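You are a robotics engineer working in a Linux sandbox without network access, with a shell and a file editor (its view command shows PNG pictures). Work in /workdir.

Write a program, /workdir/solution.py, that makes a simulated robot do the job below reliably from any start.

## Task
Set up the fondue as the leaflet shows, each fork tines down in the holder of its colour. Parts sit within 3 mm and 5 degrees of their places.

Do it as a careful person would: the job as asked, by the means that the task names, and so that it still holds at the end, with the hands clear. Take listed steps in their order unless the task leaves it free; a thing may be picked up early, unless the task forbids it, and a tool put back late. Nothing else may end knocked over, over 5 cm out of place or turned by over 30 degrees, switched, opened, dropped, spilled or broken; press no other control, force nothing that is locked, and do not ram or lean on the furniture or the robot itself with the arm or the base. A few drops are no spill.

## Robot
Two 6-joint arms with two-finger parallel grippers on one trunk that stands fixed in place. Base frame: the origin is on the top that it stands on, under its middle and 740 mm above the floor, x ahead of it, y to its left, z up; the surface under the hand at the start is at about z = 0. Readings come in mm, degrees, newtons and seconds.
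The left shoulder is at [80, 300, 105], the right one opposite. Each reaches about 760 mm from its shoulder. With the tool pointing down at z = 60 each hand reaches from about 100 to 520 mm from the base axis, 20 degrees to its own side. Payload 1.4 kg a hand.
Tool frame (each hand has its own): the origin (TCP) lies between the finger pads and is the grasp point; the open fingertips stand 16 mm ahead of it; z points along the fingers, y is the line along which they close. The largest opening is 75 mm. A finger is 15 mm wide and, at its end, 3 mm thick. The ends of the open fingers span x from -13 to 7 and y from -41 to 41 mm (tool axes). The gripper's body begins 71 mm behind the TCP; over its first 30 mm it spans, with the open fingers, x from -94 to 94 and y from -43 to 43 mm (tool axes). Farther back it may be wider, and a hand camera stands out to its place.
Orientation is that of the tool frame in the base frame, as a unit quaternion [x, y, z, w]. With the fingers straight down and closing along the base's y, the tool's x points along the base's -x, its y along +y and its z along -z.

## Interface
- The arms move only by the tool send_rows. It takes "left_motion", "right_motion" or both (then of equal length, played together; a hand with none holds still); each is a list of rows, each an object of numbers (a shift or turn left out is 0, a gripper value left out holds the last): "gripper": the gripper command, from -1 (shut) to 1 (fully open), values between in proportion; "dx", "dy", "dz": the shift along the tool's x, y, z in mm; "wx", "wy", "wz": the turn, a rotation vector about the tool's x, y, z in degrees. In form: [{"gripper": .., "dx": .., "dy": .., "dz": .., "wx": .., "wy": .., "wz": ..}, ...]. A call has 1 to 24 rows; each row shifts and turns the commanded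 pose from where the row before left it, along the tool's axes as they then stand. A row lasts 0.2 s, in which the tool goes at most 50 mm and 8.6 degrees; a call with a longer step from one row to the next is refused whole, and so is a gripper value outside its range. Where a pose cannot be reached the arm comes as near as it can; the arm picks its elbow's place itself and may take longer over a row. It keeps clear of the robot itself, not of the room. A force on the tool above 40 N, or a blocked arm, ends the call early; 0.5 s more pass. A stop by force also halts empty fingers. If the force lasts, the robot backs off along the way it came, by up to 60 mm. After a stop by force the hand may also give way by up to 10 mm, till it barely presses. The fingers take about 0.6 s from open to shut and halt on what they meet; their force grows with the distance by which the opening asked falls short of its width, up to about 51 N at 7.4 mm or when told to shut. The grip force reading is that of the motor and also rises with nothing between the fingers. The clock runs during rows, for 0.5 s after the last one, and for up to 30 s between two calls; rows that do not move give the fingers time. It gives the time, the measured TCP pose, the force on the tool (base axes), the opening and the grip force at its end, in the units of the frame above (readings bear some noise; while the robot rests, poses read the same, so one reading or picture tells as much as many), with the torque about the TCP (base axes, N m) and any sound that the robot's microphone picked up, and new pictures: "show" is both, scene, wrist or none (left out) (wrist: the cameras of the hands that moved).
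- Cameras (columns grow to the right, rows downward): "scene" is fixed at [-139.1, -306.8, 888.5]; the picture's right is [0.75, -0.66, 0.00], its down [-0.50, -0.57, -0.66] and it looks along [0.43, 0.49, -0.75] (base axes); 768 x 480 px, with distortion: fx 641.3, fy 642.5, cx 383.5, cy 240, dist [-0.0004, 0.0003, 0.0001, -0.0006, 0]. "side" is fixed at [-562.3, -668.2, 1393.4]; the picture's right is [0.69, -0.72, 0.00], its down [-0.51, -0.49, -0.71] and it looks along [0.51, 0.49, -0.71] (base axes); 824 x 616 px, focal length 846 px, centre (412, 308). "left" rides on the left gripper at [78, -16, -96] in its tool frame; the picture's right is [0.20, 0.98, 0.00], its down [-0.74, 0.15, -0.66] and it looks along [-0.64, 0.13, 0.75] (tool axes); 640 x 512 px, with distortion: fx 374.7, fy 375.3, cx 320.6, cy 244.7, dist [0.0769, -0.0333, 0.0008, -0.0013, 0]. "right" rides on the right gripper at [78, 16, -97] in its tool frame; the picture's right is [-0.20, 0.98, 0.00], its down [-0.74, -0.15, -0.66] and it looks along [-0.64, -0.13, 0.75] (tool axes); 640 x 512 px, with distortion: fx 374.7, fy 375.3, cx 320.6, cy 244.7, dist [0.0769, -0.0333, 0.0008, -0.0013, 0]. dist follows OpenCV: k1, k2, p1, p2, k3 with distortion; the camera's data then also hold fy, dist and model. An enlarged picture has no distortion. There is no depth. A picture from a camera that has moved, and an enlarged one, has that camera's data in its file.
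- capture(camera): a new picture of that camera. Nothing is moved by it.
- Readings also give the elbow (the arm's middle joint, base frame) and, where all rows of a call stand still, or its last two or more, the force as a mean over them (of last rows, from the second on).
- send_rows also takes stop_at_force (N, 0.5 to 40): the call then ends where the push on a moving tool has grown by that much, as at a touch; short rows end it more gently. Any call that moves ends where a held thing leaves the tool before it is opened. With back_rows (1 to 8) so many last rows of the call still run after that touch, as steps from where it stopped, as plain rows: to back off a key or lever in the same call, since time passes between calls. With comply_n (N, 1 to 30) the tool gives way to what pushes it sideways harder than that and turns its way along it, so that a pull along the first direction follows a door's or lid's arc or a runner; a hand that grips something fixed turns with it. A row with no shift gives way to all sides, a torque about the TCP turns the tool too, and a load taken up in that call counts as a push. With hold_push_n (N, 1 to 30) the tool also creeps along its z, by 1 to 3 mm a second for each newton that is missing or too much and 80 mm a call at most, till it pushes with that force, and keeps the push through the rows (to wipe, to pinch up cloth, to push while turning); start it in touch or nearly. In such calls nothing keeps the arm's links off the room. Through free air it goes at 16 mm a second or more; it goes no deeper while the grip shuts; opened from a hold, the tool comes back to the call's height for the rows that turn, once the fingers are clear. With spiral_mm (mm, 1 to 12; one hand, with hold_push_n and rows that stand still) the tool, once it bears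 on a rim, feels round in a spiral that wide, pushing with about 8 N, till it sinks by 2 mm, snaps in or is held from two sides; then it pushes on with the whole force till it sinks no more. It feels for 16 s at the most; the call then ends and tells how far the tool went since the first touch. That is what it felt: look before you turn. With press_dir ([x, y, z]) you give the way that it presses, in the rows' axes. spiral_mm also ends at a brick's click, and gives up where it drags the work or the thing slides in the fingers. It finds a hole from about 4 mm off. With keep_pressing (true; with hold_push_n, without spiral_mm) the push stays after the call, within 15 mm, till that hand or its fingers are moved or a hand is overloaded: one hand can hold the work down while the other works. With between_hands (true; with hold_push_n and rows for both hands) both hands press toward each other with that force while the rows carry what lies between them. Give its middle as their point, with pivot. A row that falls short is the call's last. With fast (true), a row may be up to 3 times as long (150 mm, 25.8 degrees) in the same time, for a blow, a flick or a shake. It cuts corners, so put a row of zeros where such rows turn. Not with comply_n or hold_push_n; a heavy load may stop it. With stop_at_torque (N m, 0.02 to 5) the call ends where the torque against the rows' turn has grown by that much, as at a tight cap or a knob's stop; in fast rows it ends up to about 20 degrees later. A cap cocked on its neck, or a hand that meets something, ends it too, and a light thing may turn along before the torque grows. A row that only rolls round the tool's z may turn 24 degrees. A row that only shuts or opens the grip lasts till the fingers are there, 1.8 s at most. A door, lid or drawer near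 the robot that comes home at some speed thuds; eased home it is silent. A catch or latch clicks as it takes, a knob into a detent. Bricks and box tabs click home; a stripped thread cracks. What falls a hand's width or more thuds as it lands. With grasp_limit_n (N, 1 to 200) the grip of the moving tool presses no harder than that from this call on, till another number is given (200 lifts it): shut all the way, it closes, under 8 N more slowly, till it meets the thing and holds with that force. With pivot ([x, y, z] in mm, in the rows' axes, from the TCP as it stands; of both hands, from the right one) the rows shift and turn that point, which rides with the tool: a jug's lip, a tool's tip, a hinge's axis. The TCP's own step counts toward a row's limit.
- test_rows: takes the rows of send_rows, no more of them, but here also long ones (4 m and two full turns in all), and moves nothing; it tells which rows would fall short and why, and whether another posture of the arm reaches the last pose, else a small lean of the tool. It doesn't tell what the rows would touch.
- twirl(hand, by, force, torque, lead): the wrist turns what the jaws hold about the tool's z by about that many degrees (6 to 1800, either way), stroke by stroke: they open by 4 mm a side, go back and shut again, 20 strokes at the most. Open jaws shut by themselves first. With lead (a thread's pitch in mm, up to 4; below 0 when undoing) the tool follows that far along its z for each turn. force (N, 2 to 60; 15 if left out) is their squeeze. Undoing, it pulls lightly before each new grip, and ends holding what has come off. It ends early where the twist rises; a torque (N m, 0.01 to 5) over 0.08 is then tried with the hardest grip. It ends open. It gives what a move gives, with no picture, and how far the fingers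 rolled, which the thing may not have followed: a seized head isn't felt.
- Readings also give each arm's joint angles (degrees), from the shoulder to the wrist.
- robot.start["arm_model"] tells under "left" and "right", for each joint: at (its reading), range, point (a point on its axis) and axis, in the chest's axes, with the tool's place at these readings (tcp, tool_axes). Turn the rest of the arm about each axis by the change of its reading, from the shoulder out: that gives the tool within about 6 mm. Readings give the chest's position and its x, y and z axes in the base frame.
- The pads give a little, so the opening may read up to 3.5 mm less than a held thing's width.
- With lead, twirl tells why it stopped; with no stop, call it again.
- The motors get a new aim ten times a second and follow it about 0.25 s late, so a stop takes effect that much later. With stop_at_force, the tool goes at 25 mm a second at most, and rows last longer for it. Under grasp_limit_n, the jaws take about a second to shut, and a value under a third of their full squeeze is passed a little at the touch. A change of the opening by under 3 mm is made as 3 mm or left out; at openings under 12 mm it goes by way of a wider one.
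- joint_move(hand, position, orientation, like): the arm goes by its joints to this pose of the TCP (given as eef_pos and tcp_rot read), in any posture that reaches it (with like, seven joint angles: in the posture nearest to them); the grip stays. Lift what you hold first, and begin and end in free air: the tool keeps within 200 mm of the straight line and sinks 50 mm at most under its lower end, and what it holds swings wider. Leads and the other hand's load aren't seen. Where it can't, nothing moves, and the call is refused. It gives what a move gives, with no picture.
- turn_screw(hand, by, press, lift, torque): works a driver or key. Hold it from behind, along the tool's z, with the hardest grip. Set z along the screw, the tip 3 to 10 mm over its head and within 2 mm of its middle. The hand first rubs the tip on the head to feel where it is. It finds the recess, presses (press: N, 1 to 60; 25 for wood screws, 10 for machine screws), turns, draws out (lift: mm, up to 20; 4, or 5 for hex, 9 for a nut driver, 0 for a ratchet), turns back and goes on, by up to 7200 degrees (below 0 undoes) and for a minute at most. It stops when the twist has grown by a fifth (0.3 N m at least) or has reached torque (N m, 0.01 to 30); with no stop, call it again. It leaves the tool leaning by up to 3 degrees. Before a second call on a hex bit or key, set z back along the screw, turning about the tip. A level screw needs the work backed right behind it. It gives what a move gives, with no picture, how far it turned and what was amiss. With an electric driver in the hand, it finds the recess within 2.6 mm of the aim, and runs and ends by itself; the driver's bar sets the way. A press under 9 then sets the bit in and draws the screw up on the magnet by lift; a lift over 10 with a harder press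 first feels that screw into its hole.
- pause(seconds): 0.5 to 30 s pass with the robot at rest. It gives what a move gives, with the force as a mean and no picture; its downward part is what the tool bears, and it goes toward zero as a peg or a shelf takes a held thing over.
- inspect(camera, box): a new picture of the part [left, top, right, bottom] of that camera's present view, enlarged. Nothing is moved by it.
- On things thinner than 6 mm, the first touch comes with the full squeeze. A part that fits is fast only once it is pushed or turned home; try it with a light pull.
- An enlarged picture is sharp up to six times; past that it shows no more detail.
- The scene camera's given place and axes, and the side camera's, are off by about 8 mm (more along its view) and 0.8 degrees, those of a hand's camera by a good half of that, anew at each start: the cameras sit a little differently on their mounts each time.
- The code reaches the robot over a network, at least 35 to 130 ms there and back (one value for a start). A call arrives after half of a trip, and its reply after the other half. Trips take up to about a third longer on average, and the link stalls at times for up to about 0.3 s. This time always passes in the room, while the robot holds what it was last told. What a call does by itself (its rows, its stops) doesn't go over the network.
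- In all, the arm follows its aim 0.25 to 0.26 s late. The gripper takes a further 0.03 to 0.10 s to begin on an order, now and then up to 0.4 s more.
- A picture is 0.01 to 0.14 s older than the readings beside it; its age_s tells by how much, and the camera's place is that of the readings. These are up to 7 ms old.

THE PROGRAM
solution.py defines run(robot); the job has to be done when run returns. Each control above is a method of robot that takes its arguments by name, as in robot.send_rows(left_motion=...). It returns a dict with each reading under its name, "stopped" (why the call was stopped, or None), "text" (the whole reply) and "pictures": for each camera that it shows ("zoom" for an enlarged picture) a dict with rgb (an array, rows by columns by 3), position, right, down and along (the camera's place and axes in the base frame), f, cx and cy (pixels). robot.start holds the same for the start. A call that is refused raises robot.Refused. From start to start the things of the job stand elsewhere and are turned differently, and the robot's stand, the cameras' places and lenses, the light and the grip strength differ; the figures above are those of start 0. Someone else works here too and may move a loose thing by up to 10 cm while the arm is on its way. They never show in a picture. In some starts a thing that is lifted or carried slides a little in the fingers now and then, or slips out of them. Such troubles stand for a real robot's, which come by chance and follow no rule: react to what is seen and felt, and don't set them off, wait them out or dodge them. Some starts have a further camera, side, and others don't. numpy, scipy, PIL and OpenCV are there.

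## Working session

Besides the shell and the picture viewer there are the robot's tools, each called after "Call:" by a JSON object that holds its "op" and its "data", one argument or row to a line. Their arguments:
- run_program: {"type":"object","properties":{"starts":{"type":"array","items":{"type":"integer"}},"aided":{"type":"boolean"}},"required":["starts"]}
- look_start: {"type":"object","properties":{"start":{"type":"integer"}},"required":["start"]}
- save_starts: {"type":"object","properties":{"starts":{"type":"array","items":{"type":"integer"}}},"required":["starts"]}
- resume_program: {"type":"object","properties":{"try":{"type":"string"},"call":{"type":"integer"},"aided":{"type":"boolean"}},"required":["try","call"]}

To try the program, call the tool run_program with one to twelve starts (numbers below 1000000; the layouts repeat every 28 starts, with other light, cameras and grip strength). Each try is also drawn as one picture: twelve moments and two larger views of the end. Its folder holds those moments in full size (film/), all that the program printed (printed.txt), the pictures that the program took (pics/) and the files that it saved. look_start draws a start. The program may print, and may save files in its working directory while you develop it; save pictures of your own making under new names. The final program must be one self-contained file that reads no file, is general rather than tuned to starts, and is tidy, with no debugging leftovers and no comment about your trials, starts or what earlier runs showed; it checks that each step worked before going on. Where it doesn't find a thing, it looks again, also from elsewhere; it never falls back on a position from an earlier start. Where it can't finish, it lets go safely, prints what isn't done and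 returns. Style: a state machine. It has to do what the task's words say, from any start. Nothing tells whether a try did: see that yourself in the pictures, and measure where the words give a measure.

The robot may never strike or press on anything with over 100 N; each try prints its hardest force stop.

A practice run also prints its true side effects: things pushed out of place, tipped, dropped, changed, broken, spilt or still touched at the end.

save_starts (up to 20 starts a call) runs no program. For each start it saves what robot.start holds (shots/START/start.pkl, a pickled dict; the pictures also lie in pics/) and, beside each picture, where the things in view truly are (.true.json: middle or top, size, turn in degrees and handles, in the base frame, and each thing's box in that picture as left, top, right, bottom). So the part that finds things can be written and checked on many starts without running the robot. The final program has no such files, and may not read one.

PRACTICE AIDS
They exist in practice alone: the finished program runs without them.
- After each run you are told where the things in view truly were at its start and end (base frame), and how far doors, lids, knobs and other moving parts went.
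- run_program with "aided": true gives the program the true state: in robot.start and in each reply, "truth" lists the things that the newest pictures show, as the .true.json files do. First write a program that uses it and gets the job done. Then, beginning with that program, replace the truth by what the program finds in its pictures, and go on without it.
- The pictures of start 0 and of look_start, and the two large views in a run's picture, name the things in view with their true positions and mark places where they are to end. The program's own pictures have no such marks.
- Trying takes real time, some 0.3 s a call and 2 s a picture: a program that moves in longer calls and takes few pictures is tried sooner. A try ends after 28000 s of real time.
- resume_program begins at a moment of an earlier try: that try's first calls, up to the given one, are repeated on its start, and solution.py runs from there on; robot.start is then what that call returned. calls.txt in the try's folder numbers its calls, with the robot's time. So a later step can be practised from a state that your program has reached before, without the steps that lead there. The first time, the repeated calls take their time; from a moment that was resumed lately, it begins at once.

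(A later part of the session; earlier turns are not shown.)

```bash
cd /workdir/dev; cat build.py; cat src/a_geom.py src/b_shapes.py
```

```text
import glob
def source(): return '\n\n'.join(open(f).read() for f in sorted(glob.glob('/workdir/dev/src/*.py')))
if __name__=='__main__': open('/workdir/dev/full.py','w').write(source())
import itertools

import cv2
import numpy as np
from scipy.spatial import ConvexHull
from scipy.spatial.transform import Rotation

RAD = np.pi / 180
UP = np.array([0.0, 0.0, 1.0])


# ---------------------------------------------------------------- poses (4x4 matrices or stacks of them; mm, degrees)

def pose(R=np.eye(3), p=(0, 0, 0)):
    T = np.zeros((*np.broadcast_shapes(np.shape(R)[:-2], np.shape(p)[:-1]), 4, 4))
    T[..., :3, :3], T[..., :3, 3], T[..., 3, 3] = R, p, 1
    return T


def at(x, y, z):
    return pose(p=np.stack(np.broadcast_arrays(x, y, z), -1))


def about(axis, angle):
    angle, i, j = np.asarray(angle) * RAD, (axis + 1) % 3, (axis + 2) % 3
    T = np.zeros((*angle.shape, 4, 4))
    T[..., axis, axis] = T[..., 3, 3] = 1
    T[..., i, i] = T[..., j, j] = np.cos(angle)
    T[..., j, i], T[..., i, j] = np.sin(angle), -np.sin(angle)
    return T


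def rx(angle):
    return about(0, angle)


def ry(angle):
    return about(1, angle)


def rz(angle):
    return about(2, angle)


def turn(vector):
    return cv2.Rodrigues(np.asarray(vector, float) * RAD)[0]


def turn_of(R):
    return Rotation.from_matrix(R).as_rotvec() / RAD


def inv(T):
    R = np.swapaxes(T[..., :3, :3], -1, -2)
    return pose(R, -(R @ T[..., :3, 3:])[..., 0])


def tidy(T):
    u, _, v = np.linalg.svd(T[:3, :3])
    return pose(u @ v, T[:3, 3])


def carry(T, points):
    return np.asarray(points) @ np.swapaxes(T[..., :3, :3], -1, -2) + (T[..., None, :3, 3] if T.ndim > 2 else T[:3, 3])


def change(A, B):
    """Shift and turn (about A's origin, in the outer axes) that take pose A to pose B."""
    return np.r_[B[:3, 3] - A[:3, 3], turn_of(B[:3, :3] @ A[:3, :3].T)]


def changed(T, step):
    return pose(turn(step[3:]) @ T[:3, :3], T[:3, 3] + step[:3])


def lever(arm):
    """Takes a small shift and turn about one point to the same about a point that lies arm further."""
    M = np.eye(6)
    M[:3, 3:] = np.cross(np.eye(3), arm).T * RAD
    return M


def both(R):
    """Turns the axes of a shift and turn."""
    return np.kron(np.eye(2), R[:3, :3])


def norm(v):
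    return np.linalg.norm(v, axis=-1)


def unit(v):
    return v / np.maximum(norm(v), 1e-9)[..., None]


def angle_between(a, b):
    return np.arccos(np.clip((unit(a) * unit(b)).sum(-1), -1, 1)) / RAD


def bearing(v):
    return np.arctan2(v[..., 1], v[..., 0]) / RAD


def wrap(angle, period=360):
    return (angle + period / 2) % period - period / 2


def polar(radius, angle, z=0.0):
    return np.stack(np.broadcast_arrays(radius * np.cos(angle * RAD), radius * np.sin(angle * RAD), z), -1)


def grid(*axes):
    """All combinations of the axes' values, as one array for each axis."""
    return [values.ravel() for values in np.meshgrid(*axes, indexing="ij")]


# ---------------------------------------------------------------- shapes

def box(low, high, T=np.eye(4)):
    return carry(T, list(itertools.product(*zip(low, high))))


class Shape:
    """A thing's solids (upright tubes and convex hulls), the edges that a camera sees on it, and its colours."""

    def __init__(self, tubes=(), hulls=(), rings=(), walls=(), lines=(), marks=()):
        self.tubes = np.array(tubes, float).reshape(-1, 6)      # x, y, inner r, outer r, low z, high z
        self.hulls = [np.array(h, float) for h in hulls]
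        self.planes = [np.unique(ConvexHull(h).equations.round(5), axis=0) for h in self.hulls]
        self.rings = list(rings)                                # x, y, r, z
        self.walls = list(walls)                                # x, y, low r, low z, high r, high z
        self.lines = [np.array(ends, float) for ends in lines]
        self.marks = [(colour, np.array(points, float).reshape(-1, 3)) for colour, points in marks]
        bounds = self.hulls + [box((x - r, y - r, a), (x + r, y + r, b)) for x, y, _, r, a, b in self.tubes]
        self.low, self.high = np.vstack(bounds).min(0), np.vstack(bounds).max(0)
        self.middle, self.radius = (self.low + self.high) / 2, norm(self.high - self.low) / 2

    def edges(self, eye, spacing):
        """Points and tangents on the edges as seen from eye, in the shape's own frame."""
        points, tangents, lines = [], [], list(self.lines)
        for x, y, r, z in self.rings:
            angles = np.linspace(0, 360, max(8, int(2 * np.pi * r / spacing)), endpoint=False)
            points.append(polar(r, angles, z) + (x, y, 0))
            tangents.append(polar(1, angles + 90))
        for x, y, r0, z0, r1, z1 in self.walls:
            away, level_r = eye[:2] - (x, y), r0 + (r1 - r0) * (eye[2] - z0) / (z1 - z0)
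            if norm(away) > 1.1 * abs(level_r):
                for sign in (1, -1):
                    angle = bearing(away) + sign * np.arccos(level_r / norm(away)) / RAD
                    lines.append((polar(r0, angle, z0) + (x, y, 0), polar(r1, angle, z1) + (x, y, 0)))
        for a, b in lines:
            count = max(2, int(norm(b - a) / spacing))
            points.append(a + np.outer((np.arange(count) + 0.5) / count, b - a))
            tangents.append(np.tile(unit(b - a), (count, 1)))
        return np.vstack(points), np.vstack(tangents)

    def skin(self, spacing, growth=0.0):
        """Points all over the solids, so far apart at the origin and by growth more for each mm from it."""
        dense = list(self.hulls)
        for x, y, inner, outer, low, high in self.tubes:
            r, z, angle = grid([outer, inner], np.r_[low, high, low:high:spacing / 2], np.arange(0, 360, 4.0))
            dense.append(polar(r, angle, z) + (x, y, 0))
        a, b = grid(np.linspace(0, 1, 17), np.linspace(0, 1, 17))
        shares = np.c_[a, b, 1 - a - b][a + b <= 1]
        shares = shares[np.argsort(shares.min(1), kind="stable")]
        dense += [(shares @ h[ConvexHull(h).simplices]).swapaxes(0, 1).reshape(-1, 3) for h in self.hulls]
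        dense, kept = np.vstack(dense), []
        while len(dense):
            kept.append(dense[0])
            dense = dense[norm(dense - dense[0]) > spacing + growth * norm(dense[0])]
        return np.array(kept)

    def hides(self, points, eye, grow):
        """Which points the solids, grown by so much, hide from eye."""
        ray = eye - points
        ray[np.abs(ray) < 1e-6] = 1e-6
        hidden = np.zeros(len(points), bool)
        if len(self.tubes):
            x, y, inner, outer, low, high = self.tubes.T[:, :, None]
            px, py = points[:, 0] - x, points[:, 1] - y
            a = ray[:, 0] ** 2 + ray[:, 1] ** 2
            b, c = px * ray[:, 0] + py * ray[:, 1], px ** 2 + py ** 2
            root = np.sqrt(np.maximum(b * b - a * (c - (outer + grow) ** 2), 0))
            ends = (low - grow - points[:, 2]) / ray[:, 2], (high + grow - points[:, 2]) / ray[:, 2]
            t0 = np.maximum(np.maximum((-b - root) / a, np.minimum(*ends)), 0)
            t1 = np.minimum(np.minimum((-b + root) / a, np.maximum(*ends)), 1)
            widest = np.maximum(a * t0 * t0 + 2 * b * t0, a * t1 * t1 + 2 * b * t1) + c
            hidden |= ((t1 > t0) & (widest > np.maximum(inner - grow, 0) ** 2)).any(0)
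        for planes in self.planes:
            slope = ray @ planes[:, :3].T
            t = (grow - points @ planes[:, :3].T - planes[:, 3]) / np.where(slope == 0, 1e-9, slope)
            hidden |= np.where(slope < 0, t, 0).max(1).clip(0) < np.where(slope >= 0, t, 1).min(1).clip(None, 1)
        return hidden

    def distance(self, points, within=45):
        """Distance of each point from the solids (below zero inside), up to within."""
        result = np.full(points.shape[:-1], float(within))
        near = ((points > self.low - within) & (points < self.high + within)).all(-1)
        points, nearest = points[near], result[near]
        for x, y, inner, outer, low, high in self.tubes:
            r = np.hypot(points[:, 0] - x, points[:, 1] - y)
            across = np.maximum(r - outer, inner - r) if inner else r - outer
            along = np.maximum(points[:, 2] - high, low - points[:, 2])
            nearest = np.minimum(nearest, np.hypot(across.clip(0), along.clip(0)) + np.maximum(across, along).clip(None, 0))
        for planes in self.planes:
            nearest = np.minimum(nearest, (planes[:, :3] @ points.T + planes[:, 3:]).max(0))
        result[near] = nearest
        return result
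# ---------------------------------------------------------------- the parts of the set (z = 0 is what each stands on)

def chain(points):
    return list(zip(points, points[1:]))


def outline(x, y, z, T=np.eye(4)):
    return chain(carry(T, [(-x, -y, z), (x, -y, z), (x, y, z), (-x, y, z), (-x, -y, z)]))


def wall(x, y, r, low, high):
    return x, y, r, low, r, high


def circle(r, z, count=12, start=0.0):
    return polar(r, start + np.arange(count) * 360 / count, z)


COLOURS = ("blue", "yellow", "green", "white")
SLATE_TOP, SOCKET_TOP, HOLDER_TOP = 12.0, 24.0, 67.0
SEAT = -25.0
LEG_ANGLES = (90, 210, 330)
LEGS = circle(56, 0, 3, LEG_ANGLES[0])[:, :2]
SOCKETS = LEGS + (SEAT, 0)
HOLDERS = [(82.0, y) for y in (-57.0, -19.0, 19.0, 57.0)]

SLATE = Shape(
    tubes=[(SEAT, 0, 29.7, 32.5, SLATE_TOP, 17.5), *[(x, y, 0, 8.4, SLATE_TOP, SOCKET_TOP) for x, y in SOCKETS],
           *[(x, y, 0, r, z, HOLDER_TOP) for x, y in HOLDERS for r, z in ((8.9, SLATE_TOP), (10.3, 56))]],
    hulls=[box((-104.5, -79.5, 0.5), (104.5, 79.5, 11.6))],
    rings=[(SEAT, 0, 30.1, 17.8), (SEAT, 0, 29.3, SLATE_TOP), (SEAT, 0, 32.8, SLATE_TOP),
           *[(x, y, 8.7, z) for x, y in SOCKETS for z in (SLATE_TOP, SOCKET_TOP)],
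           *[(x, y, 10.4, z) for x, y in HOLDERS for z in (55.7, HOLDER_TOP)]],
    walls=[*[wall(x, y, 8.6, SLATE_TOP, SOCKET_TOP) for x, y in SOCKETS],
           *[wall(x, y, *sizes) for x, y in HOLDERS for sizes in ((9, SLATE_TOP, 55), (10.4, 56, HOLDER_TOP))]],
    lines=outline(104.8, 79.8, 11.6) + outline(104.8, 79.8, 0.3),
    marks=[("dark", np.column_stack(grid([-95, -45, -5, 45], [-70, -15, 15, 70], [SLATE_TOP]))),
           ("brass", np.vstack([circle(6.5, SOCKET_TOP, 4) + (x, y, 0) for x, y in SOCKETS])),
           ("painted", np.vstack([circle(8, HOLDER_TOP, 4) + (x, y, 0) for x, y in HOLDERS]))])

BURNER = Shape(
    tubes=[(0, 0, 0, 27.7, 1, 22), (0, 0, 0, 24.5, 22, 31), (0, 0, 0, 23.5, 31, 32)],
    rings=[(0, 0, 27.6, 0.5), (0, 0, 28, 22), (0, 0, 24.5, 24), (0, 0, 24.5, 31), (0, 0, 23.5, 32), (0, 0, 12, 32.1)],
    walls=[wall(0, 0, 28, 2, 22)],
    marks=[("dark", circle(7, 32.1, 6)), ("plain", circle(18, 32.1))])

FLAME_RING = Shape(
    tubes=[(0, 0, 13.8, 27.5, 8, 11), (0, 0, 25, 27.8, 0.3, 9)],
    rings=[(0, 0, 28, 0), (0, 0, 27.7, 11), (0, 0, 13.8, 11), *[(x, y, 2.7, 11.1) for x, y, _ in circle(21, 0, 8)]],
    walls=[wall(0, 0, 28, 0, 9)],
    marks=[("brass", circle(21, 11.1, 8, 22.5)), ("unpainted", circle(6, 11.1, 4)), ("unpainted", circle(38, 11.1))])

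STAND = Shape(
    tubes=[(0, 0, 36, 62, 60, 64), *[(x, y, 0, 3.7, 0.5, 60) for x, y in LEGS]],
    hulls=[box((50.5, -5.5, 64), (59, 5.5, 70.3), rz(a)) for a in LEG_ANGLES],
    rings=[*[(0, 0, r, z) for r in (36, 62) for z in (60, 64)], *[(x, y, 3.6, 0.2) for x, y in LEGS]],
    walls=[wall(x, y, 3.85, 0, 60) for x, y in LEGS],
    lines=[line for a in LEG_ANGLES for line in outline(4.5, 5.7, 70.5, rz(a) @ at(54.7, 0, 0))],
    marks=[("dark", circle(46, 64.1))])

POT = Shape(
    tubes=[*[(0, 0, 44.6 + 0.107 * (z + 7), 46.7 + 0.107 * z, max(z, 1), z + 7) for z in range(0, 56, 7)], (0, 0, 0, 45, 1, 4)],
    hulls=[box((-15.5, 53, 41), (15.5, 69, 47), rz(a)) for a in (0, 180)],
    rings=[(0, 0, 53, 56), (0, 0, 50.3, 56), (0, 0, 47, 2.9)],
    walls=[(0, 0, 47, 2, 53, 56)],
    lines=[line for a in (0, 180) for z in (41, 47)
           for line in chain(carry(rz(a), [(-15.5, 54, z), (-15.5, 69, z), (15.5, 69, z), (15.5, 54, z)]))],
    marks=[("cream", circle(32, 56.1)), ("red", circle(51.7, 56.1)), ("red", np.column_stack(grid([-8, 8], [-62, 62], [47.1])))])

GUARD = Shape(
    tubes=[(0, 0, 31.8, 34, 14, 24), (0, 0, 45, 56, 6.9, 8.9), (0, 0, 40, 47, 9, 11.5), (0, 0, 34, 40, 11.5, 14), (0, 0, 47, 49, 0.5, 7)],
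    rings=[(0, 0, 56, 6.9), (0, 0, 56, 8.9), (0, 0, 34, 16.1), (0, 0, 34, 24), (0, 0, 31.8, 24), (0, 0, 31.8, 13.9)],
    walls=[wall(0, 0, 34, 16.1, 24)],
    marks=[("plain", circle(46, 12.5))])

LID = Shape(
    tubes=[(0, 0, 0, 36, 5.6, 8.7), (0, 0, 0, 18, 8, 11.5), (0, 0, 0, 4.8, 11, 20), (0, 0, 0, 10.8, 19.8, 28), (0, 0, 0, 30, 0.5, 6)],
    rings=[(0, 0, 36, 5.6), (0, 0, 36, 8.7), (0, 0, 10.85, 19.8), (0, 0, 10.85, 28)],
    walls=[wall(0, 0, 10.85, 19.8, 28), wall(0, 0, 4.8, 13, 19.8)],
    marks=[("red", circle(27, 10)), ("dark", circle(5, 28.5, 4))])


def fork_shape(colour):
    """A fork stands on its tines."""
    return Shape(
        tubes=[(0, 0, 0, 5.8, 98, 155), (0, 0, 0, 1.6, 2, 98)],
        rings=[(0, 0, 6, 98), (0, 0, 5, 156.3)],
        walls=[wall(0, 0, 6, 98, 155), wall(0, 0, 1.75, 23, 94), (0, 0, 3, 94, 6, 98)],
        marks=[(colour, np.column_stack(grid([0], [0], np.linspace(104, 150, 6))))])


# ---------------------------------------------------------------- the robot

def fingers(gap):
    hulls, lines = [], []
    for side in (1, -1):
        def spots(*points):
            return np.array([(x, side * (gap / 2 + y), z) for x, y, z in points])
        hulls += [spots(*[(x, y, 16) for x in (7, -5) for y in (0, 2.5)], (7, 0, -11), (7, 7.3, -11), (-29, 0, -11), (-29, 4, -11)),
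                  spots((7, 0, -11), (7, 7.3, -11), (-29, 0, -11), (-29, 4, -11), (-50, 1, -35), (-50, 9, -35),
                        *[(x, y, z) for x in (7, -72) for y, z in ((2, -48), (23.5, -50), (2, -66), (23.5, -66))])]
        lines += [spots((7, 2.58, 15), (7, 6.8, -8.6)), spots((7, 8.1, -13.2), (6.8, 23.6, -50)), spots((6.5, 0.5, 16), (6.5, 2, 16))]
        if gap > 60:
            lines += [spots((-5.8, -0.4, 14), (-41.4, 1.6, -25)), spots((5, 0, 16), (-3, 0, 16))]
    return Shape(hulls=hulls, lines=lines)


def camera_housing(side):
    return Shape(hulls=[box((55, -16 * side - 24, -135), (104, -16 * side + 24, -80)), box((0, -30, -150), (60, 30, -105))])


PALM = Shape(hulls=[box((-94, -43, -100), (7, 43, -66)), box((-94, -55, -66), (-70, 55, -48))])
LINKS = [Shape([(0, 0, 0, 50, -105, 45)]), Shape([(0, 0, 0, 45, -35, 300)]), Shape([(-50, 0, 0, 48, -35, 70), (-60, 0, 0, 38, 70, 280)]),
         Shape([(0, 0, 0, 48, -35, 105)]), Shape([(0, 0, 0, 40, -30, 70)])]
MAST = Shape([(0, 0, 0, 50, 0, 80), (0, 0, 0, 30, 80, 900)])
```

```bash
cd /workdir/dev; cat src/c_belief.py src/d_see.py
```

```text
# ---------------------------------------------------------------- what is believed: a tree of frames and a Kalman filter

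class Frame:
    """A pose within a parent frame, with the shape that stands there, if any."""

    def __init__(self, T=np.eye(4), parent=None, shape=None, grow=-0.25):
        self.T, self.parent, self.shape, self.grow = np.array(T), parent, shape, grow
        self.slots = np.zeros(0, int)

    @property
    def world(self):
        return self.T if self.parent is None else self.parent.world @ self.T

    def lineage(self):
        return [self] + (self.parent.lineage() if self.parent else [])

    def slopes(self):
        """How each of the frame's unknowns shifts and turns it, in its parent's axes."""
        return np.eye(6)

    def correct(self, step):
        self.T = changed(self.T, step)


class Belief:
    """The joint covariance of the errors of all frames that are not known exactly."""

    def __init__(self):
        self.frames, self.cov = [], np.zeros((0, 0))

    def add(self, frame, sigmas):
        frame.slots = len(self.cov) + np.arange(len(sigmas))
        self.frames.append(frame)
        self.cov = np.pad(self.cov, (0, len(sigmas)))
        self.loosen(frame.slots, sigmas)
        return frame

    def loosen(self, slots, doubt, keep=1.0):
        """Keeps this share of the errors in these slots and adds new ones (sigmas or a covariance)."""
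        self.cov[slots] *= np.reshape(keep, (-1, 1))
        self.cov[:, slots] *= keep
        self.cov[np.ix_(slots, slots)] += doubt if np.ndim(doubt) == 2 else np.diag(np.square(doubt))

    def link(self, thing, base):
        """How the unknowns shift and turn a thing against a base frame, in the room's axes."""
        H, origin = np.zeros((6, len(self.cov))), thing.world[:3, 3]
        for sign, end in ((1, thing), (-1, base)):
            for frame in end.lineage() if end else []:
                if len(frame.slots):
                    axes = both(frame.parent.world) if frame.parent else np.eye(6)
                    H[:, frame.slots] += sign * lever(origin - frame.world[:3, 3]) @ axes @ frame.slopes()
        return H

    def doubt(self, thing, base=None):
        H = self.link(thing, base)
        return H @ self.cov @ H.T

    def hand_over(self, thing, parent, doubt):
        """Makes a thing ride on another frame, with some new doubt (a covariance in the room's axes)."""
        back = inv(parent.world) if parent else np.eye(4)
        H = both(back) @ self.link(thing, parent)
        self.cov[thing.slots] = H @ self.cov
        self.cov[:, thing.slots] = self.cov @ H.T
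        thing.T, thing.parent = back @ thing.world, parent
        self.loosen(thing.slots, both(back) @ doubt @ both(back).T)

    def learn(self, fit):
        H, eye = self.link(fit.thing, fit.view), np.eye(6)
        size = np.repeat([norm(fit.step[:3]), norm(fit.step[3:])], 3)
        damping = np.linalg.inv(eye + fit.information @ np.diag(MODEL_ERROR ** 2 + (0.03 * size) ** 2))
        information = damping @ fit.information
        gain = self.cov @ H.T @ np.linalg.inv(eye + information @ H @ self.cov @ H.T)
        step = gain @ damping @ (fit.information + fit.firmness) @ fit.step
        self.cov = self.cov - gain @ information @ H @ self.cov
        self.cov = (self.cov + self.cov.T) / 2
        for frame in self.frames:
            frame.correct(step[frame.slots])


MODEL_ERROR = np.array([0.15, 0.15, 0.15, 0.12, 0.12, 0.12])
# ---------------------------------------------------------------- pictures, and fitting shapes to their edges

def camera_pose(picture):
    return tidy(pose(np.c_[picture["right"], picture["down"], picture["along"]], picture["position"]))


class View(Frame):
    """A picture, taken by a camera's frame among the robot's parts that block its sight."""

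    def __init__(self, picture, camera, blockers):
        super().__init__(parent=camera)
        eye = self.world[:3, 3]
        self.blockers = [b for b in blockers if b.shape.distance(carry(inv(b.world), [eye]))[0] > 5]
        self.rgb = picture["rgb"]
        self.f = np.array([picture["f"], picture.get("fy", picture["f"])])
        self.centre = np.array([picture["cx"], picture["cy"]])
        self.dist = picture.get("dist", np.zeros(5))
        self.size = np.array(self.rgb.shape[1::-1])
        self.levels = [cv2.GaussianBlur(np.sqrt(self.rgb.astype(np.float32) + 4) * 16, (0, 0), 0.7)]
        for _ in range(3):
            self.levels.append(cv2.pyrDown(self.levels[-1]))
        self.layers = {}

    def project(self, points):
        """Pixels and depths of points in the room."""
        local = carry(inv(self.world), points)
        depth = local[..., 2]
        a, b = (np.clip(local[..., i] / np.maximum(depth, 1), -1.2, 1.2) for i in (0, 1))
        k1, k2, p1, p2, _ = self.dist
        r = a * a + b * b
        gain = 1 + k1 * r + k2 * r * r
        bent = np.stack([a * gain + 2 * p1 * a * b + p2 * (r + 2 * a * a), b * gain + 2 * p2 * a * b + p1 * (r + 2 * b * b)], -1)
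        return bent * self.f + self.centre, depth

    def sees(self, points, things=()):
        """Which points lie in the picture, hidden neither by the robot nor by these things."""
        pixels, depth = self.project(points)
        seen = (depth > 20) & (pixels > 3).all(-1) & (pixels < self.size - 4).all(-1)
        eye = self.world[:3, 3]
        for thing in [*self.blockers, *things]:
            T, reach = thing.world, thing.shape.radius + 5
            rays, middle = points[seen] - eye, carry(T, thing.shape.middle) - eye
            share = np.clip(rays @ middle / (rays * rays).sum(1), 0, 1)
            passing = norm(rays * share[:, None] - middle) < reach
            if passing.any():
                passing[passing] = thing.shape.hides(carry(inv(T), rays[passing] + eye), carry(inv(T), eye), thing.grow)
                seen[seen] = ~passing
        return seen

    def sample(self, pixels, level=0):
        flat = (pixels.reshape(-1, pixels.shape[-2], 2) / 2 ** level).astype(np.float32)
        values = cv2.remap(self.levels[level], flat, None, cv2.INTER_LINEAR, borderMode=cv2.BORDER_REPLICATE)
        return values.reshape(*pixels.shape[:-1], 3)


class Trace:
    """The visible edge points of a thing in a view."""

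    def __init__(self, view, thing, others, spacing=6):
        T, eye = thing.world, view.world[:3, 3]
        scale = norm(carry(T, thing.shape.middle) - eye) / view.f[0]
        points, tangents = thing.shape.edges(carry(inv(T), eye), max(spacing * scale, 1.0))
        points, tangents = carry(T, points), tangents @ T[:3, :3].T
        keep = view.sees(points, others) & (np.abs((unit(points - eye) * tangents).sum(1)) < 0.985)
        self.view, self.keep, self.points = view, keep, points[keep]
        self.pixels = view.project(self.points)[0]
        self.along = unit(view.project(self.points + 0.1 * tangents[keep])[0] - self.pixels)
        self.normal = self.along[:, ::-1] * (1, -1)
        pull = ((view.project(self.points + 0.1 * np.eye(3)[:, None])[0] - self.pixels) * self.normal).sum(2).T / 0.1
        self.slopes = np.c_[pull, np.cross(self.points - T[:3, 3], pull) * RAD]     # pixels for each mm and degree

    def search(self, reach, count=5):
        """Offsets and strengths of the clearest picture edges within reach across each point."""
        level = int(np.clip(np.ceil(np.log2(reach / 20)), 0, 3))
        step = 2 ** level
        across = np.arange(-int(reach / step) - 2, int(reach / step) + 3) * step
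        along = np.array([-2.5, -1.25, 0, 1.25, 2.5]) * min(step, 2)
        spots = (self.pixels[:, None, None] + along[:, None, None] * self.along[:, None, None]
                 + across[:, None] * self.normal[:, None, None])
        values = self.view.sample(spots, level)
        rise = norm(((values[:, :, 2:] - values[:, :, :-2]) / 2).mean(1))
        sideways = norm(values[:, -1, 1:-1] - values[:, 0, 1:-1]) / (along[-1] - along[0]) * step
        left, mid, right = rise[:, :-2], rise[:, 1:-1], rise[:, 2:]
        peak = (mid > left) & (mid >= right) & (sideways[:, 1:-1] < 0.7 * mid)
        offset = across[2:-2] + step * 0.5 * (right - left) / np.maximum(2 * mid - left - right, 1e-6)
        above = np.maximum(mid - np.clip(2.2 * np.percentile(rise, 25), 1.0, 4.0), 0)
        strength = peak * above / (above + 4)
        best = np.argsort(-strength, 1)[:, :count]
        return np.take_along_axis(offset, best, 1), np.take_along_axis(strength, best, 1), step


class Fit:
    """The step (with a prior covariance, sought over spread) that lays a thing's edges on those in a view."""

    POINT_SHARE = 0.2       # neighbouring edge points err alike, so each counts for only so much
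    STRAY = 0.08            # the weight of the chance that a point has no edge in the picture

    def __init__(self, view, thing, others, prior, spread=None, starts=24):
        self.view, self.thing, self.others = view, thing, others
        self.firmness, self.information = np.linalg.inv(prior + 1e-6 * np.eye(6)), np.zeros((6, 6))
        self.step, self.share, self.count, self.gain = np.zeros(6), 0.0, 0, 0.0
        spread = prior if spread is None else np.linalg.inv(self.firmness + np.diag(np.power(spread, -2.0)))
        for _ in range(6):
            reach = self.improve(spread, starts)
            if reach <= 5:
                break
            spread, starts = spread / 9 + (reach > 12) * self.cov * 8 / 9, max(1, starts // 3)
        if reach:
            self.improve(self.cov, 1)

    @property
    def cov(self):
        return np.linalg.inv(self.firmness + self.information)

    @property
    def placed(self):
        return Frame(changed(self.thing.world, self.step), shape=self.thing.shape)

    def improve(self, spread, starts):
        placed = self.placed
        trace = Trace(self.view, placed, [placed, *self.others])
        self.count = len(trace.points)
        if self.count < 8:
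            self.share = 0.0
            return 0
        J = trace.slopes
        reach = np.clip(2.5 * np.percentile(np.sqrt(((J @ spread) * J).sum(1)), 80), 4, 150)
        offsets, strengths, fine = trace.search(reach)
        steps = np.random.default_rng(0).normal(size=(starts, 6)) @ np.linalg.cholesky(spread + 1e-9 * np.eye(6)).T
        steps[0] = 0
        squares = (J[:, :, None] * J[:, None, :]).reshape(len(J), -1)
        for width in np.r_[np.geomspace(max(reach / 4, fine), 0.8 * fine, 8), [0.8 * fine] * 3]:
            miss = (offsets - (steps @ J.T)[:, :, None]) / width
            match = strengths * np.exp(-0.5 * np.minimum(miss * miss, 60))
            total = match.sum(2) + self.STRAY
            weight = self.POINT_SHARE * match / total[:, :, None] / width ** 2
            information = (weight.sum(2) @ squares).reshape(starts, 6, 6)
            pull = (weight * offsets).sum(2) @ J - self.firmness @ self.step
            steps = np.linalg.solve(information + self.firmness, pull[:, :, None])[:, :, 0]
        moved = steps + self.step
        gain = self.POINT_SHARE * np.log(total / self.STRAY).sum(1) - 0.5 * ((moved @ self.firmness) * moved).sum(1)
        best = gain.argmax()
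        self.step = change(self.thing.world, changed(placed.world, steps[best]))
        self.information, self.gain, self.share = information[best], gain[best], (total[best] > 2 * self.STRAY).mean()
        return reach
```

```bash
cd /workdir/dev; cat src/f_arm.py src/g_room.py
```

```text
# ---------------------------------------------------------------- the arms

UPPER_ARM, FOREARM, FOREARM_BEND, WRIST_LINK, HAND_LENGTH, HAND_OFFSET = 264.0, 245.0, 60.0, 74.0, 166.6, 44.0
LOWEST, HIGHEST = np.array([-140, -88, 2, -88, -88, -118]), np.array([140, 118, 175, 88, 88, 118])
JOINT_AXES = (2, 1, 1, 1, 0, 2)
LINK_WEIGHTS = ((0, (0, 0, 0)), (14, (0, 0, 132)), (10, (-55, 0, 122)), (4.7, (0, 0, 50)), (4, (0, 0, 40)), (8, (4, 0, 72)))
FULL_GAP = 75.0


def link_poses(q):
    """Poses of the six links and of the tool against the arm's foot."""
    q, T, poses = np.asarray(q), np.eye(4), []
    steps = (0, 0, 0), (20, 0, 0), (0, 0, UPPER_ARM), (-FOREARM_BEND, 0, FOREARM), (0, 0, WRIST_LINK), (0, 0, 0)
    for i, (step, axis) in enumerate(zip(steps, JOINT_AXES)):
        T = T @ at(*step) @ about(axis, q[..., i])
        poses.append(T)
    return [*poses, T @ at(HAND_OFFSET, 0, HAND_LENGTH)]


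def joint_angles(T):
    """The joint angles for tool poses against the arm's foot; the elbow's is 0 where they are out of reach."""
    wrist = (T @ at(-HAND_OFFSET, 0, -HAND_LENGTH))[..., :3, 3]
    swing = bearing(wrist)
    R = rz(-swing) @ T
    yaw = -np.arcsin(np.clip(R[..., 1, 2], -1, 1)) / RAD
    pitch = wrap(np.arctan2(R[..., 0, 2], R[..., 2, 2]) / RAD - 150) + 150
    roll = bearing((rx(-yaw) @ ry(-pitch) @ R)[..., 0])
    out = norm(wrist[..., :2]) - 20 - WRIST_LINK * np.sin(pitch * RAD)
    up = wrist[..., 2] - WRIST_LINK * np.cos(pitch * RAD)
    forearm = np.hypot(FOREARM, FOREARM_BEND)
    fold = (out ** 2 + up ** 2 - UPPER_ARM ** 2 - forearm ** 2) / (2 * UPPER_ARM * forearm)
    bend = np.arccos(np.clip(fold, -1, 1))
    shoulder = (np.arctan2(out, up) - np.arctan2(forearm * np.sin(bend), UPPER_ARM + forearm * np.cos(bend))) / RAD
    elbow = (bend + np.arctan2(FOREARM_BEND, FOREARM)) / RAD * (np.abs(fold) < 0.93)
    return np.stack([swing, shoulder, elbow, pitch - shoulder - elbow, yaw, roll], -1)


class Tool(Frame):
    """Where a hand truly is. Each joint differs from its reading by an offset, a bend under load, backlash and play."""

    OFFSET, BEND, LASH, PLAY, LOAD = (slice(i, min(i + 6, 25)) for i in range(0, 25, 6))
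    PLAY_SIGMAS = np.array([0.06, 0.05, 0.05, 0.08, 0.08, 0.08])
    SIGMAS = np.r_[1.2, 1.2, 1.5, 2.2, 2.2, 2.2, 0, 0.04, 0.05, 0.25, 0.6, 0, [0.04] * 6, PLAY_SIGMAS, 0]

    def __init__(self, foot, read):
        super().__init__(parent=foot)
        self.values = np.zeros(25)
        self.values[self.BEND], self.values[self.LASH] = (0, 0.03, 0.04, 0.4, 1.2, 0), (-0.11, -0.01, 0, -0.02, -0.07, -0.03)
        self.read, self.heading, self.load_place = read, np.zeros(6), np.zeros(3)
        self.correct(0)

    def torques(self, q):
        """Gravity's torques on the joints (N m): from the arm itself, and from each newton of a load."""
        poses = link_poses(q)
        origins, axes = (np.array([T[:3, k] for T, k in zip(poses, columns)]) for columns in ([3] * 6, JOINT_AXES))
        places = np.array([carry(T, place) for T, (_, place) in zip(poses, LINK_WEIGHTS)] + [carry(poses[6], self.load_place)])
        each = (np.cross(places[:, None] - origins, -UP) * axes).sum(2) / 1000
        return np.array([weight for weight, _ in LINK_WEIGHTS]) @ np.tril(each[:6]), each[6]

    def errors(self, q):
        own, load = self.torques(q)
        v = self.values
        return v[self.OFFSET] + v[self.BEND] * (own + v[self.LOAD] * load) + v[self.LASH] * self.heading + v[self.PLAY]

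    def correct(self, step):
        self.values += step
        self.q = self.read + self.errors(self.read)
        self.poses = link_poses(self.q)
        self.T = self.poses[6]

    def slopes(self):
        J = np.array([np.r_[np.cross(T[:3, k], self.T[:3, 3] - T[:3, 3]) * RAD, T[:3, k]] for T, k in zip(self.poses, JOINT_AXES)]).T
        own, load = self.torques(self.read)
        return np.c_[J, J * (own + self.values[self.LOAD] * load), J * self.heading, J, J @ (self.values[self.BEND] * load)]

    def follow(self, read, belief):
        moved, self.read = read - self.read, read
        self.heading = np.clip(self.heading + moved / 0.1, -1, 1)
        keep = np.exp(-np.sqrt(norm(moved) / 10))
        self.values[self.PLAY] *= keep
        belief.loosen(self.slots[self.PLAY], self.PLAY_SIGMAS * np.sqrt(1 - keep ** 2), keep)
        self.correct(0)

    def bear(self, weight, place, belief):
        self.values[self.LOAD], self.load_place = weight, place
        belief.loosen(self.slots[self.LOAD], [weight / 2], 0)
        self.correct(0)


class Stopped(Exception):
    """The robot ended a move early."""


class Arm:
    def __init__(self, robot, belief, name):
        self.robot, self.belief, self.name = robot, belief, name
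        self.side = 1 if name == "left" else -1
        self.drawn_foot = at(60, 300 * self.side, 104.8)
        self.foot = belief.add(Frame(self.drawn_foot), (2, 2, 4, 0.7, 0.9, 0.2))
        self.command = self.read_pose(robot.start)
        self.tool = belief.add(Tool(self.foot, joint_angles(inv(self.drawn_foot) @ self.command)), Tool.SIGMAS)
        mount = inv(self.command) @ camera_pose(robot.start["pictures"][name])
        self.camera = belief.add(Frame(mount, self.tool), (4, 3, 5.5, 0.35, 0.35, 0.35))
        self.fingers = Frame(parent=self.tool, grow=1.0)
        self.body = [Frame(parent=self.tool, shape=shape, grow=2.0) for shape in (PALM, camera_housing(self.side))]
        self.body_skin = np.vstack([part.shape.skin(3, 0.2) for part in self.body])
        self.held, self.trim = None, np.zeros(6)
        self.note(robot.start)

    def read_pose(self, reply):
        return pose(Rotation.from_quat(reply[self.name + "_tcp_rot"]).as_matrix(), reply[self.name + "_eef_pos"])

    def note(self, reply):
        self.tool.follow(joint_angles(inv(self.drawn_foot) @ self.read_pose(reply)), self.belief)
        self.gap, self.force = reply[self.name + "_finger_gap"], np.array(reply[self.name + "_force"])
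        self.fingers.shape = fingers(self.gap)

    def links(self):
        return [Frame(T, self.foot, shape) for T, shape in zip(self.tool.poses, LINKS)]

    def parts(self):
        return [self.fingers, *self.body, *self.links()]

    def angles(self, poses):
        return joint_angles(inv(self.foot.world) @ poses)

    def leeway(self, q):
        """Degrees to the nearest joint limit."""
        read = q - self.tool.errors(self.tool.read)
        return np.minimum(read - LOWEST, HIGHEST - read).min(-1)

    def send(self, path, gap=None, **options):
        """Moves through these true joint angles, one row each."""
        commands = self.drawn_foot @ link_poses([q - self.tool.errors(q - self.tool.errors(q)) for q in path])[6]
        return self.play(commands, gap, **options)

    def play(self, commands, gap=None, **options):
        for first in range(0, len(commands), 24):
            rows = []
            for command in commands[first:first + 24]:
                step, self.command = inv(self.command) @ command, command
                rows.append(dict(zip(("dx", "dy", "dz", "wx", "wy", "wz"), np.r_[step[:3, 3], turn_of(step[:3, :3])].tolist())))
                if gap is not None:
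                    rows[-1]["gripper"] = float(np.clip(2 * gap / FULL_GAP - 1, -1, 1))
            reply = self.robot.send_rows(**{self.name + "_motion": rows}, **options)
            self.note(reply)
            if reply["stopped"]:
                self.command, self.trim = self.read_pose(reply), np.zeros(6)
                raise Stopped(reply["stopped"])
        return reply

    def rest(self, rows=1, gap=None, **options):
        return self.play([self.command] * rows, gap, **options)

    def aimed(self):
        """The true joint angles that the present command asks for."""
        read = joint_angles(inv(self.drawn_foot) @ self.command)
        return read + self.tool.errors(read)

    def swing(self, stops, speed=1.0, gap=None, **options):
        """Moves the joints evenly to each of these true angles in turn, easing in and out."""
        path, start = [], self.aimed()
        for stop in stops:
            for count in itertools.count(1):
                shares = np.arange(count + 1) / count
                leg = start + np.outer(0.3 * shares + 0.35 * (1 - np.cos(np.pi * shares)), stop - start)
                T = link_poses(leg)[6]
                steps = inv(T[:-1]) @ T[1:]
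                if norm(steps[:, :3, 3]).max() < 44 * speed and norm(turn_of(steps[:, :3, :3])).max() < 8 * speed:
                    break
            path, start = [*path, *leg[1:]], stop
        self.trim = np.zeros(6)
        return self.send(path, gap, **options)

    def slide(self, goal, pace=6.0, **options):
        """Moves the tool straight to a true pose, by so many mm in each row."""
        start = self.foot.world @ link_poses(self.aimed())[6]
        way = change(start, changed(goal, self.trim))
        count = int(max(norm(way[:3]) / pace, norm(way[3:]) / min(pace / 2, 6))) + 1
        return self.send(self.angles(np.array([changed(start, way * (i + 1) / count) for i in range(count)])), **options)
# ---------------------------------------------------------------- the room: things, clearance, routes and places to look from

class Setback(Exception):
    """A step did not work out."""


class Thing(Frame):
    """A part of the set. It looks the same again after a turn by period about its own axis."""

    def __init__(self, name, shape, period, weight=0.0):
        super().__init__(shape=shape)
        self.name, self.period, self.weight = name, period, weight
        self.known, self.skin = False, shape.skin(9)


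class Room:
    LOW_CLUTTER, HIGH_CLUTTER = 170, 290      # how high things that are not part of the set may stand, near and far

    def __init__(self, robot):
        self.robot, self.belief = robot, Belief()
        self.arms = [Arm(robot, self.belief, name) for name in ("left", "right")]
        self.slate = Thing("slate", SLATE, 360)
        self.stack = [Thing("burner", BURNER, 5, 1.5), Thing("flame ring", FLAME_RING, 45, 0.5), Thing("stand", STAND, 120, 2),
                      Thing("pot", POT, 180, 4), Thing("splash guard", GUARD, 5, 1), Thing("lid", LID, 5, 0.7)]
        self.forks = [Thing(colour + " fork", fork_shape(colour), 5, 0.2) for colour in COLOURS]
        self.things = [self.belief.add(thing, np.ones(6)) for thing in (self.slate, *self.stack, *self.forks)]
        self.fixtures, self.ground = [Frame(shape=MAST)], np.zeros((0, 2))
        self.finger_skin = fingers(0).skin(3, 0.2)
        self.link_skins = [shape.skin(40) for shape in LINKS]
        self.random = np.random.default_rng(0)

    def other(self, arm):
        return self.arms[arm is self.arms[0]]

    def standing(self, without=()):
        return [thing for thing in self.things if thing.known and thing not in without]

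    def claim(self, points, radius=0):
        """Adds these points to the ground over which the hands may work low."""
        self.ground = np.vstack([self.ground, (points[:, None] + circle(radius, 0))[..., :2].reshape(-1, 2)])
        self.ground = self.ground[ConvexHull(self.ground).vertices]

    def clutter(self, arm, points, ground=()):
        """The height up to which something unknown may stand under each point."""
        shoulder, xy = arm.foot.world[:2, 3], points[..., :2]
        height = np.clip(self.LOW_CLUTTER + 1.4 * (norm(xy - shoulder) - 330), self.LOW_CLUTTER, self.HIGH_CLUTTER)
        ground = np.vstack([self.ground, *ground])
        if len(ground):
            sides = ConvexHull(np.vstack([ground, ground + 80 * unit(shoulder - ground)])).equations
            height = np.minimum(height, 2.5 * ((xy @ sides[:, :2].T + sides[:, 2]).max(-1) - 15))
        return height.clip(0)

    def hand(self, arm, gap):
        """Points on a hand, and how much room to leave round each."""
        points = np.vstack([self.finger_skin + np.outer(np.sign(self.finger_skin[:, 1] + 1e-9), (0, gap / 2, 0)), arm.body_skin])
        return points, 0.07 * (norm(points[:, [0, 2]]) - 25).clip(0)

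    @staticmethod
    def nearest(points, obstacles):
        """Distance of each point from the nearest of the obstacles."""
        room, flat = np.full(points.shape[:-1], 45.0), points.reshape(-1, 3)
        low, high = flat.min(0), flat.max(0)
        for obstacle in obstacles:
            T = obstacle.world
            middle = carry(T, obstacle.shape.middle)
            if norm(middle - middle.clip(low, high)) < obstacle.shape.radius + 45:
                room = np.minimum(room, obstacle.shape.distance(carry(inv(T), flat)).reshape(room.shape))
        return room

    def clearance(self, arm, q, gap, obstacles, load=None, ground=()):
        """The least room round the arm, its hand and the points of its load, at each of these joint angles."""
        poses = [arm.foot.world @ T for T in link_poses(q)]
        points, pads = self.hand(arm, gap)
        if load is not None:
            points, pads = np.vstack([points, load]), np.r_[pads, np.zeros(len(load))]
        points = carry(poses[6], points)
        above = points[..., 2] - self.clutter(arm, points, ground)
        own = np.minimum(*(LINKS[i].distance(carry(inv(poses[i]), points)) for i in (0, 1)))
        room = np.minimum(np.minimum(above, own), self.nearest(points, obstacles)) - pads
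        links = np.concatenate([carry(poses[i], self.link_skins[i]) for i in (1, 2, 3, 4)], 1)
        return np.minimum(room.min(1), self.nearest(links, obstacles).min(1) - 10)

    def obstacles(self, arm, without=()):
        return [*self.standing([arm.held, *without]), *self.fixtures, *self.other(arm).parts()]

    def room_to_move(self, arm, q):
        load = carry(arm.held.T, arm.held.skin) if arm.held else None
        return self.clearance(arm, q, arm.gap, self.obstacles(arm), load)

    def route(self, arm, goal):
        """Joint angles to pass through on a clear way to the goal."""
        start = arm.aimed()
        ends = self.room_to_move(arm, np.array([start, goal]))
        hands = link_poses([start, goal])[6][:, :3, 3]

        def clear(a, b):
            path = np.linspace(a, b, int(np.abs(b - a) @ (9, 9, 8, 5, 4, 3) / 20) + 3)
            away = norm(link_poses(path)[6][:, None, :3, 3] - hands)
            wanted = np.minimum((ends - 1.5 + 0.12 * away).min(1), 22)
            return all((self.room_to_move(arm, path[i::3]) > wanted[i::3]).all() for i in range(3))

        if clear(start, goal):
            return [goal]
        for lift in (4, 8, 14, 22, 32, 45):
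            ups = [q - (0, lift, 0, 0, 0, 0) for q in (start, goal)]
            for way in ([(ups[0] + ups[1]) / 2], ups[1:], ups[:1], ups):
                if all(clear(a, b) for a, b in chain([start, *way, goal])):
                    return [*way, goal]
        for spread in np.linspace(0.3, 1.5, 80):
            way = [q + spread * self.random.normal((0, -20, 0, 0, 0, 0), (15, 12, 15, 15, 15, 25)) for q in (start, goal)]
            if arm.leeway(np.array(way)).min() > 3 and all(clear(a, b) for a, b in chain([start, *way, goal])):
                return [*way, goal]
        raise Setback(f"no clear way for the {arm.name} arm")

    def go(self, arm, goal):
        arm.swing(self.route(arm, goal), 0.6 if arm.held else 0.9)

    def park(self, arm):
        goal = np.array([10 * arm.side, -25, 85, 75, 0, 0])
        if np.abs(arm.aimed() - goal).max() > 5:
            self.go(arm, goal)

    def vantage(self, arm, spots, weights, distance, shun=()):
        """Joint angles from which the hand's camera sees most of these spots, and the weight that it sees."""
        count, random = 6000, self.random
        aims = spots[random.choice(len(spots), count, p=weights / weights.sum())]
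        cameras = (pose(p=aims) @ rz(random.uniform(0, 360, count)) @ ry(180 - random.uniform(0, 50, count))
                   @ at(0, 0, -distance * random.uniform(0.8, 1.25, count)) @ rz(random.uniform(0, 360, count))
                   @ rx(-random.uniform(8, 22, count)))
        q = arm.angles(cameras @ inv(arm.camera.T))
        reachable = np.flatnonzero(arm.leeway(q) > 4)
        cameras, q = cameras[reachable], q[reachable]
        local = carry(inv(cameras), spots)
        across, down = (local[..., i] / local[..., 2].clip(1) for i in (0, 1))
        seen = (np.abs(across) < 0.72) & (down > -0.56) & (down < -0.1) & (local[..., 2] < 1.7 * distance)
        rays = unit(cameras[:, None, :3, 3] - spots)
        worth = (seen * rays[..., 2]) @ weights
        score = worth * (1 - 0.0012 * np.abs(q - arm.tool.q) @ (1, 1, 1, 0.5, 0.5, 0.3))
        for eye in shun:
            score *= 1 - 0.7 * np.exp(-(norm(cameras[:, :3, 3] - eye) / 120) ** 2)
        for batch in np.array_split(np.argsort(-score), len(score) // 60 + 1):
            roomy = batch[self.room_to_move(arm, q[batch]) > 22] if len(batch) else batch
            if len(roomy):
                return q[roomy[0]], worth[roomy[0]]
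        return None, 0.0
```

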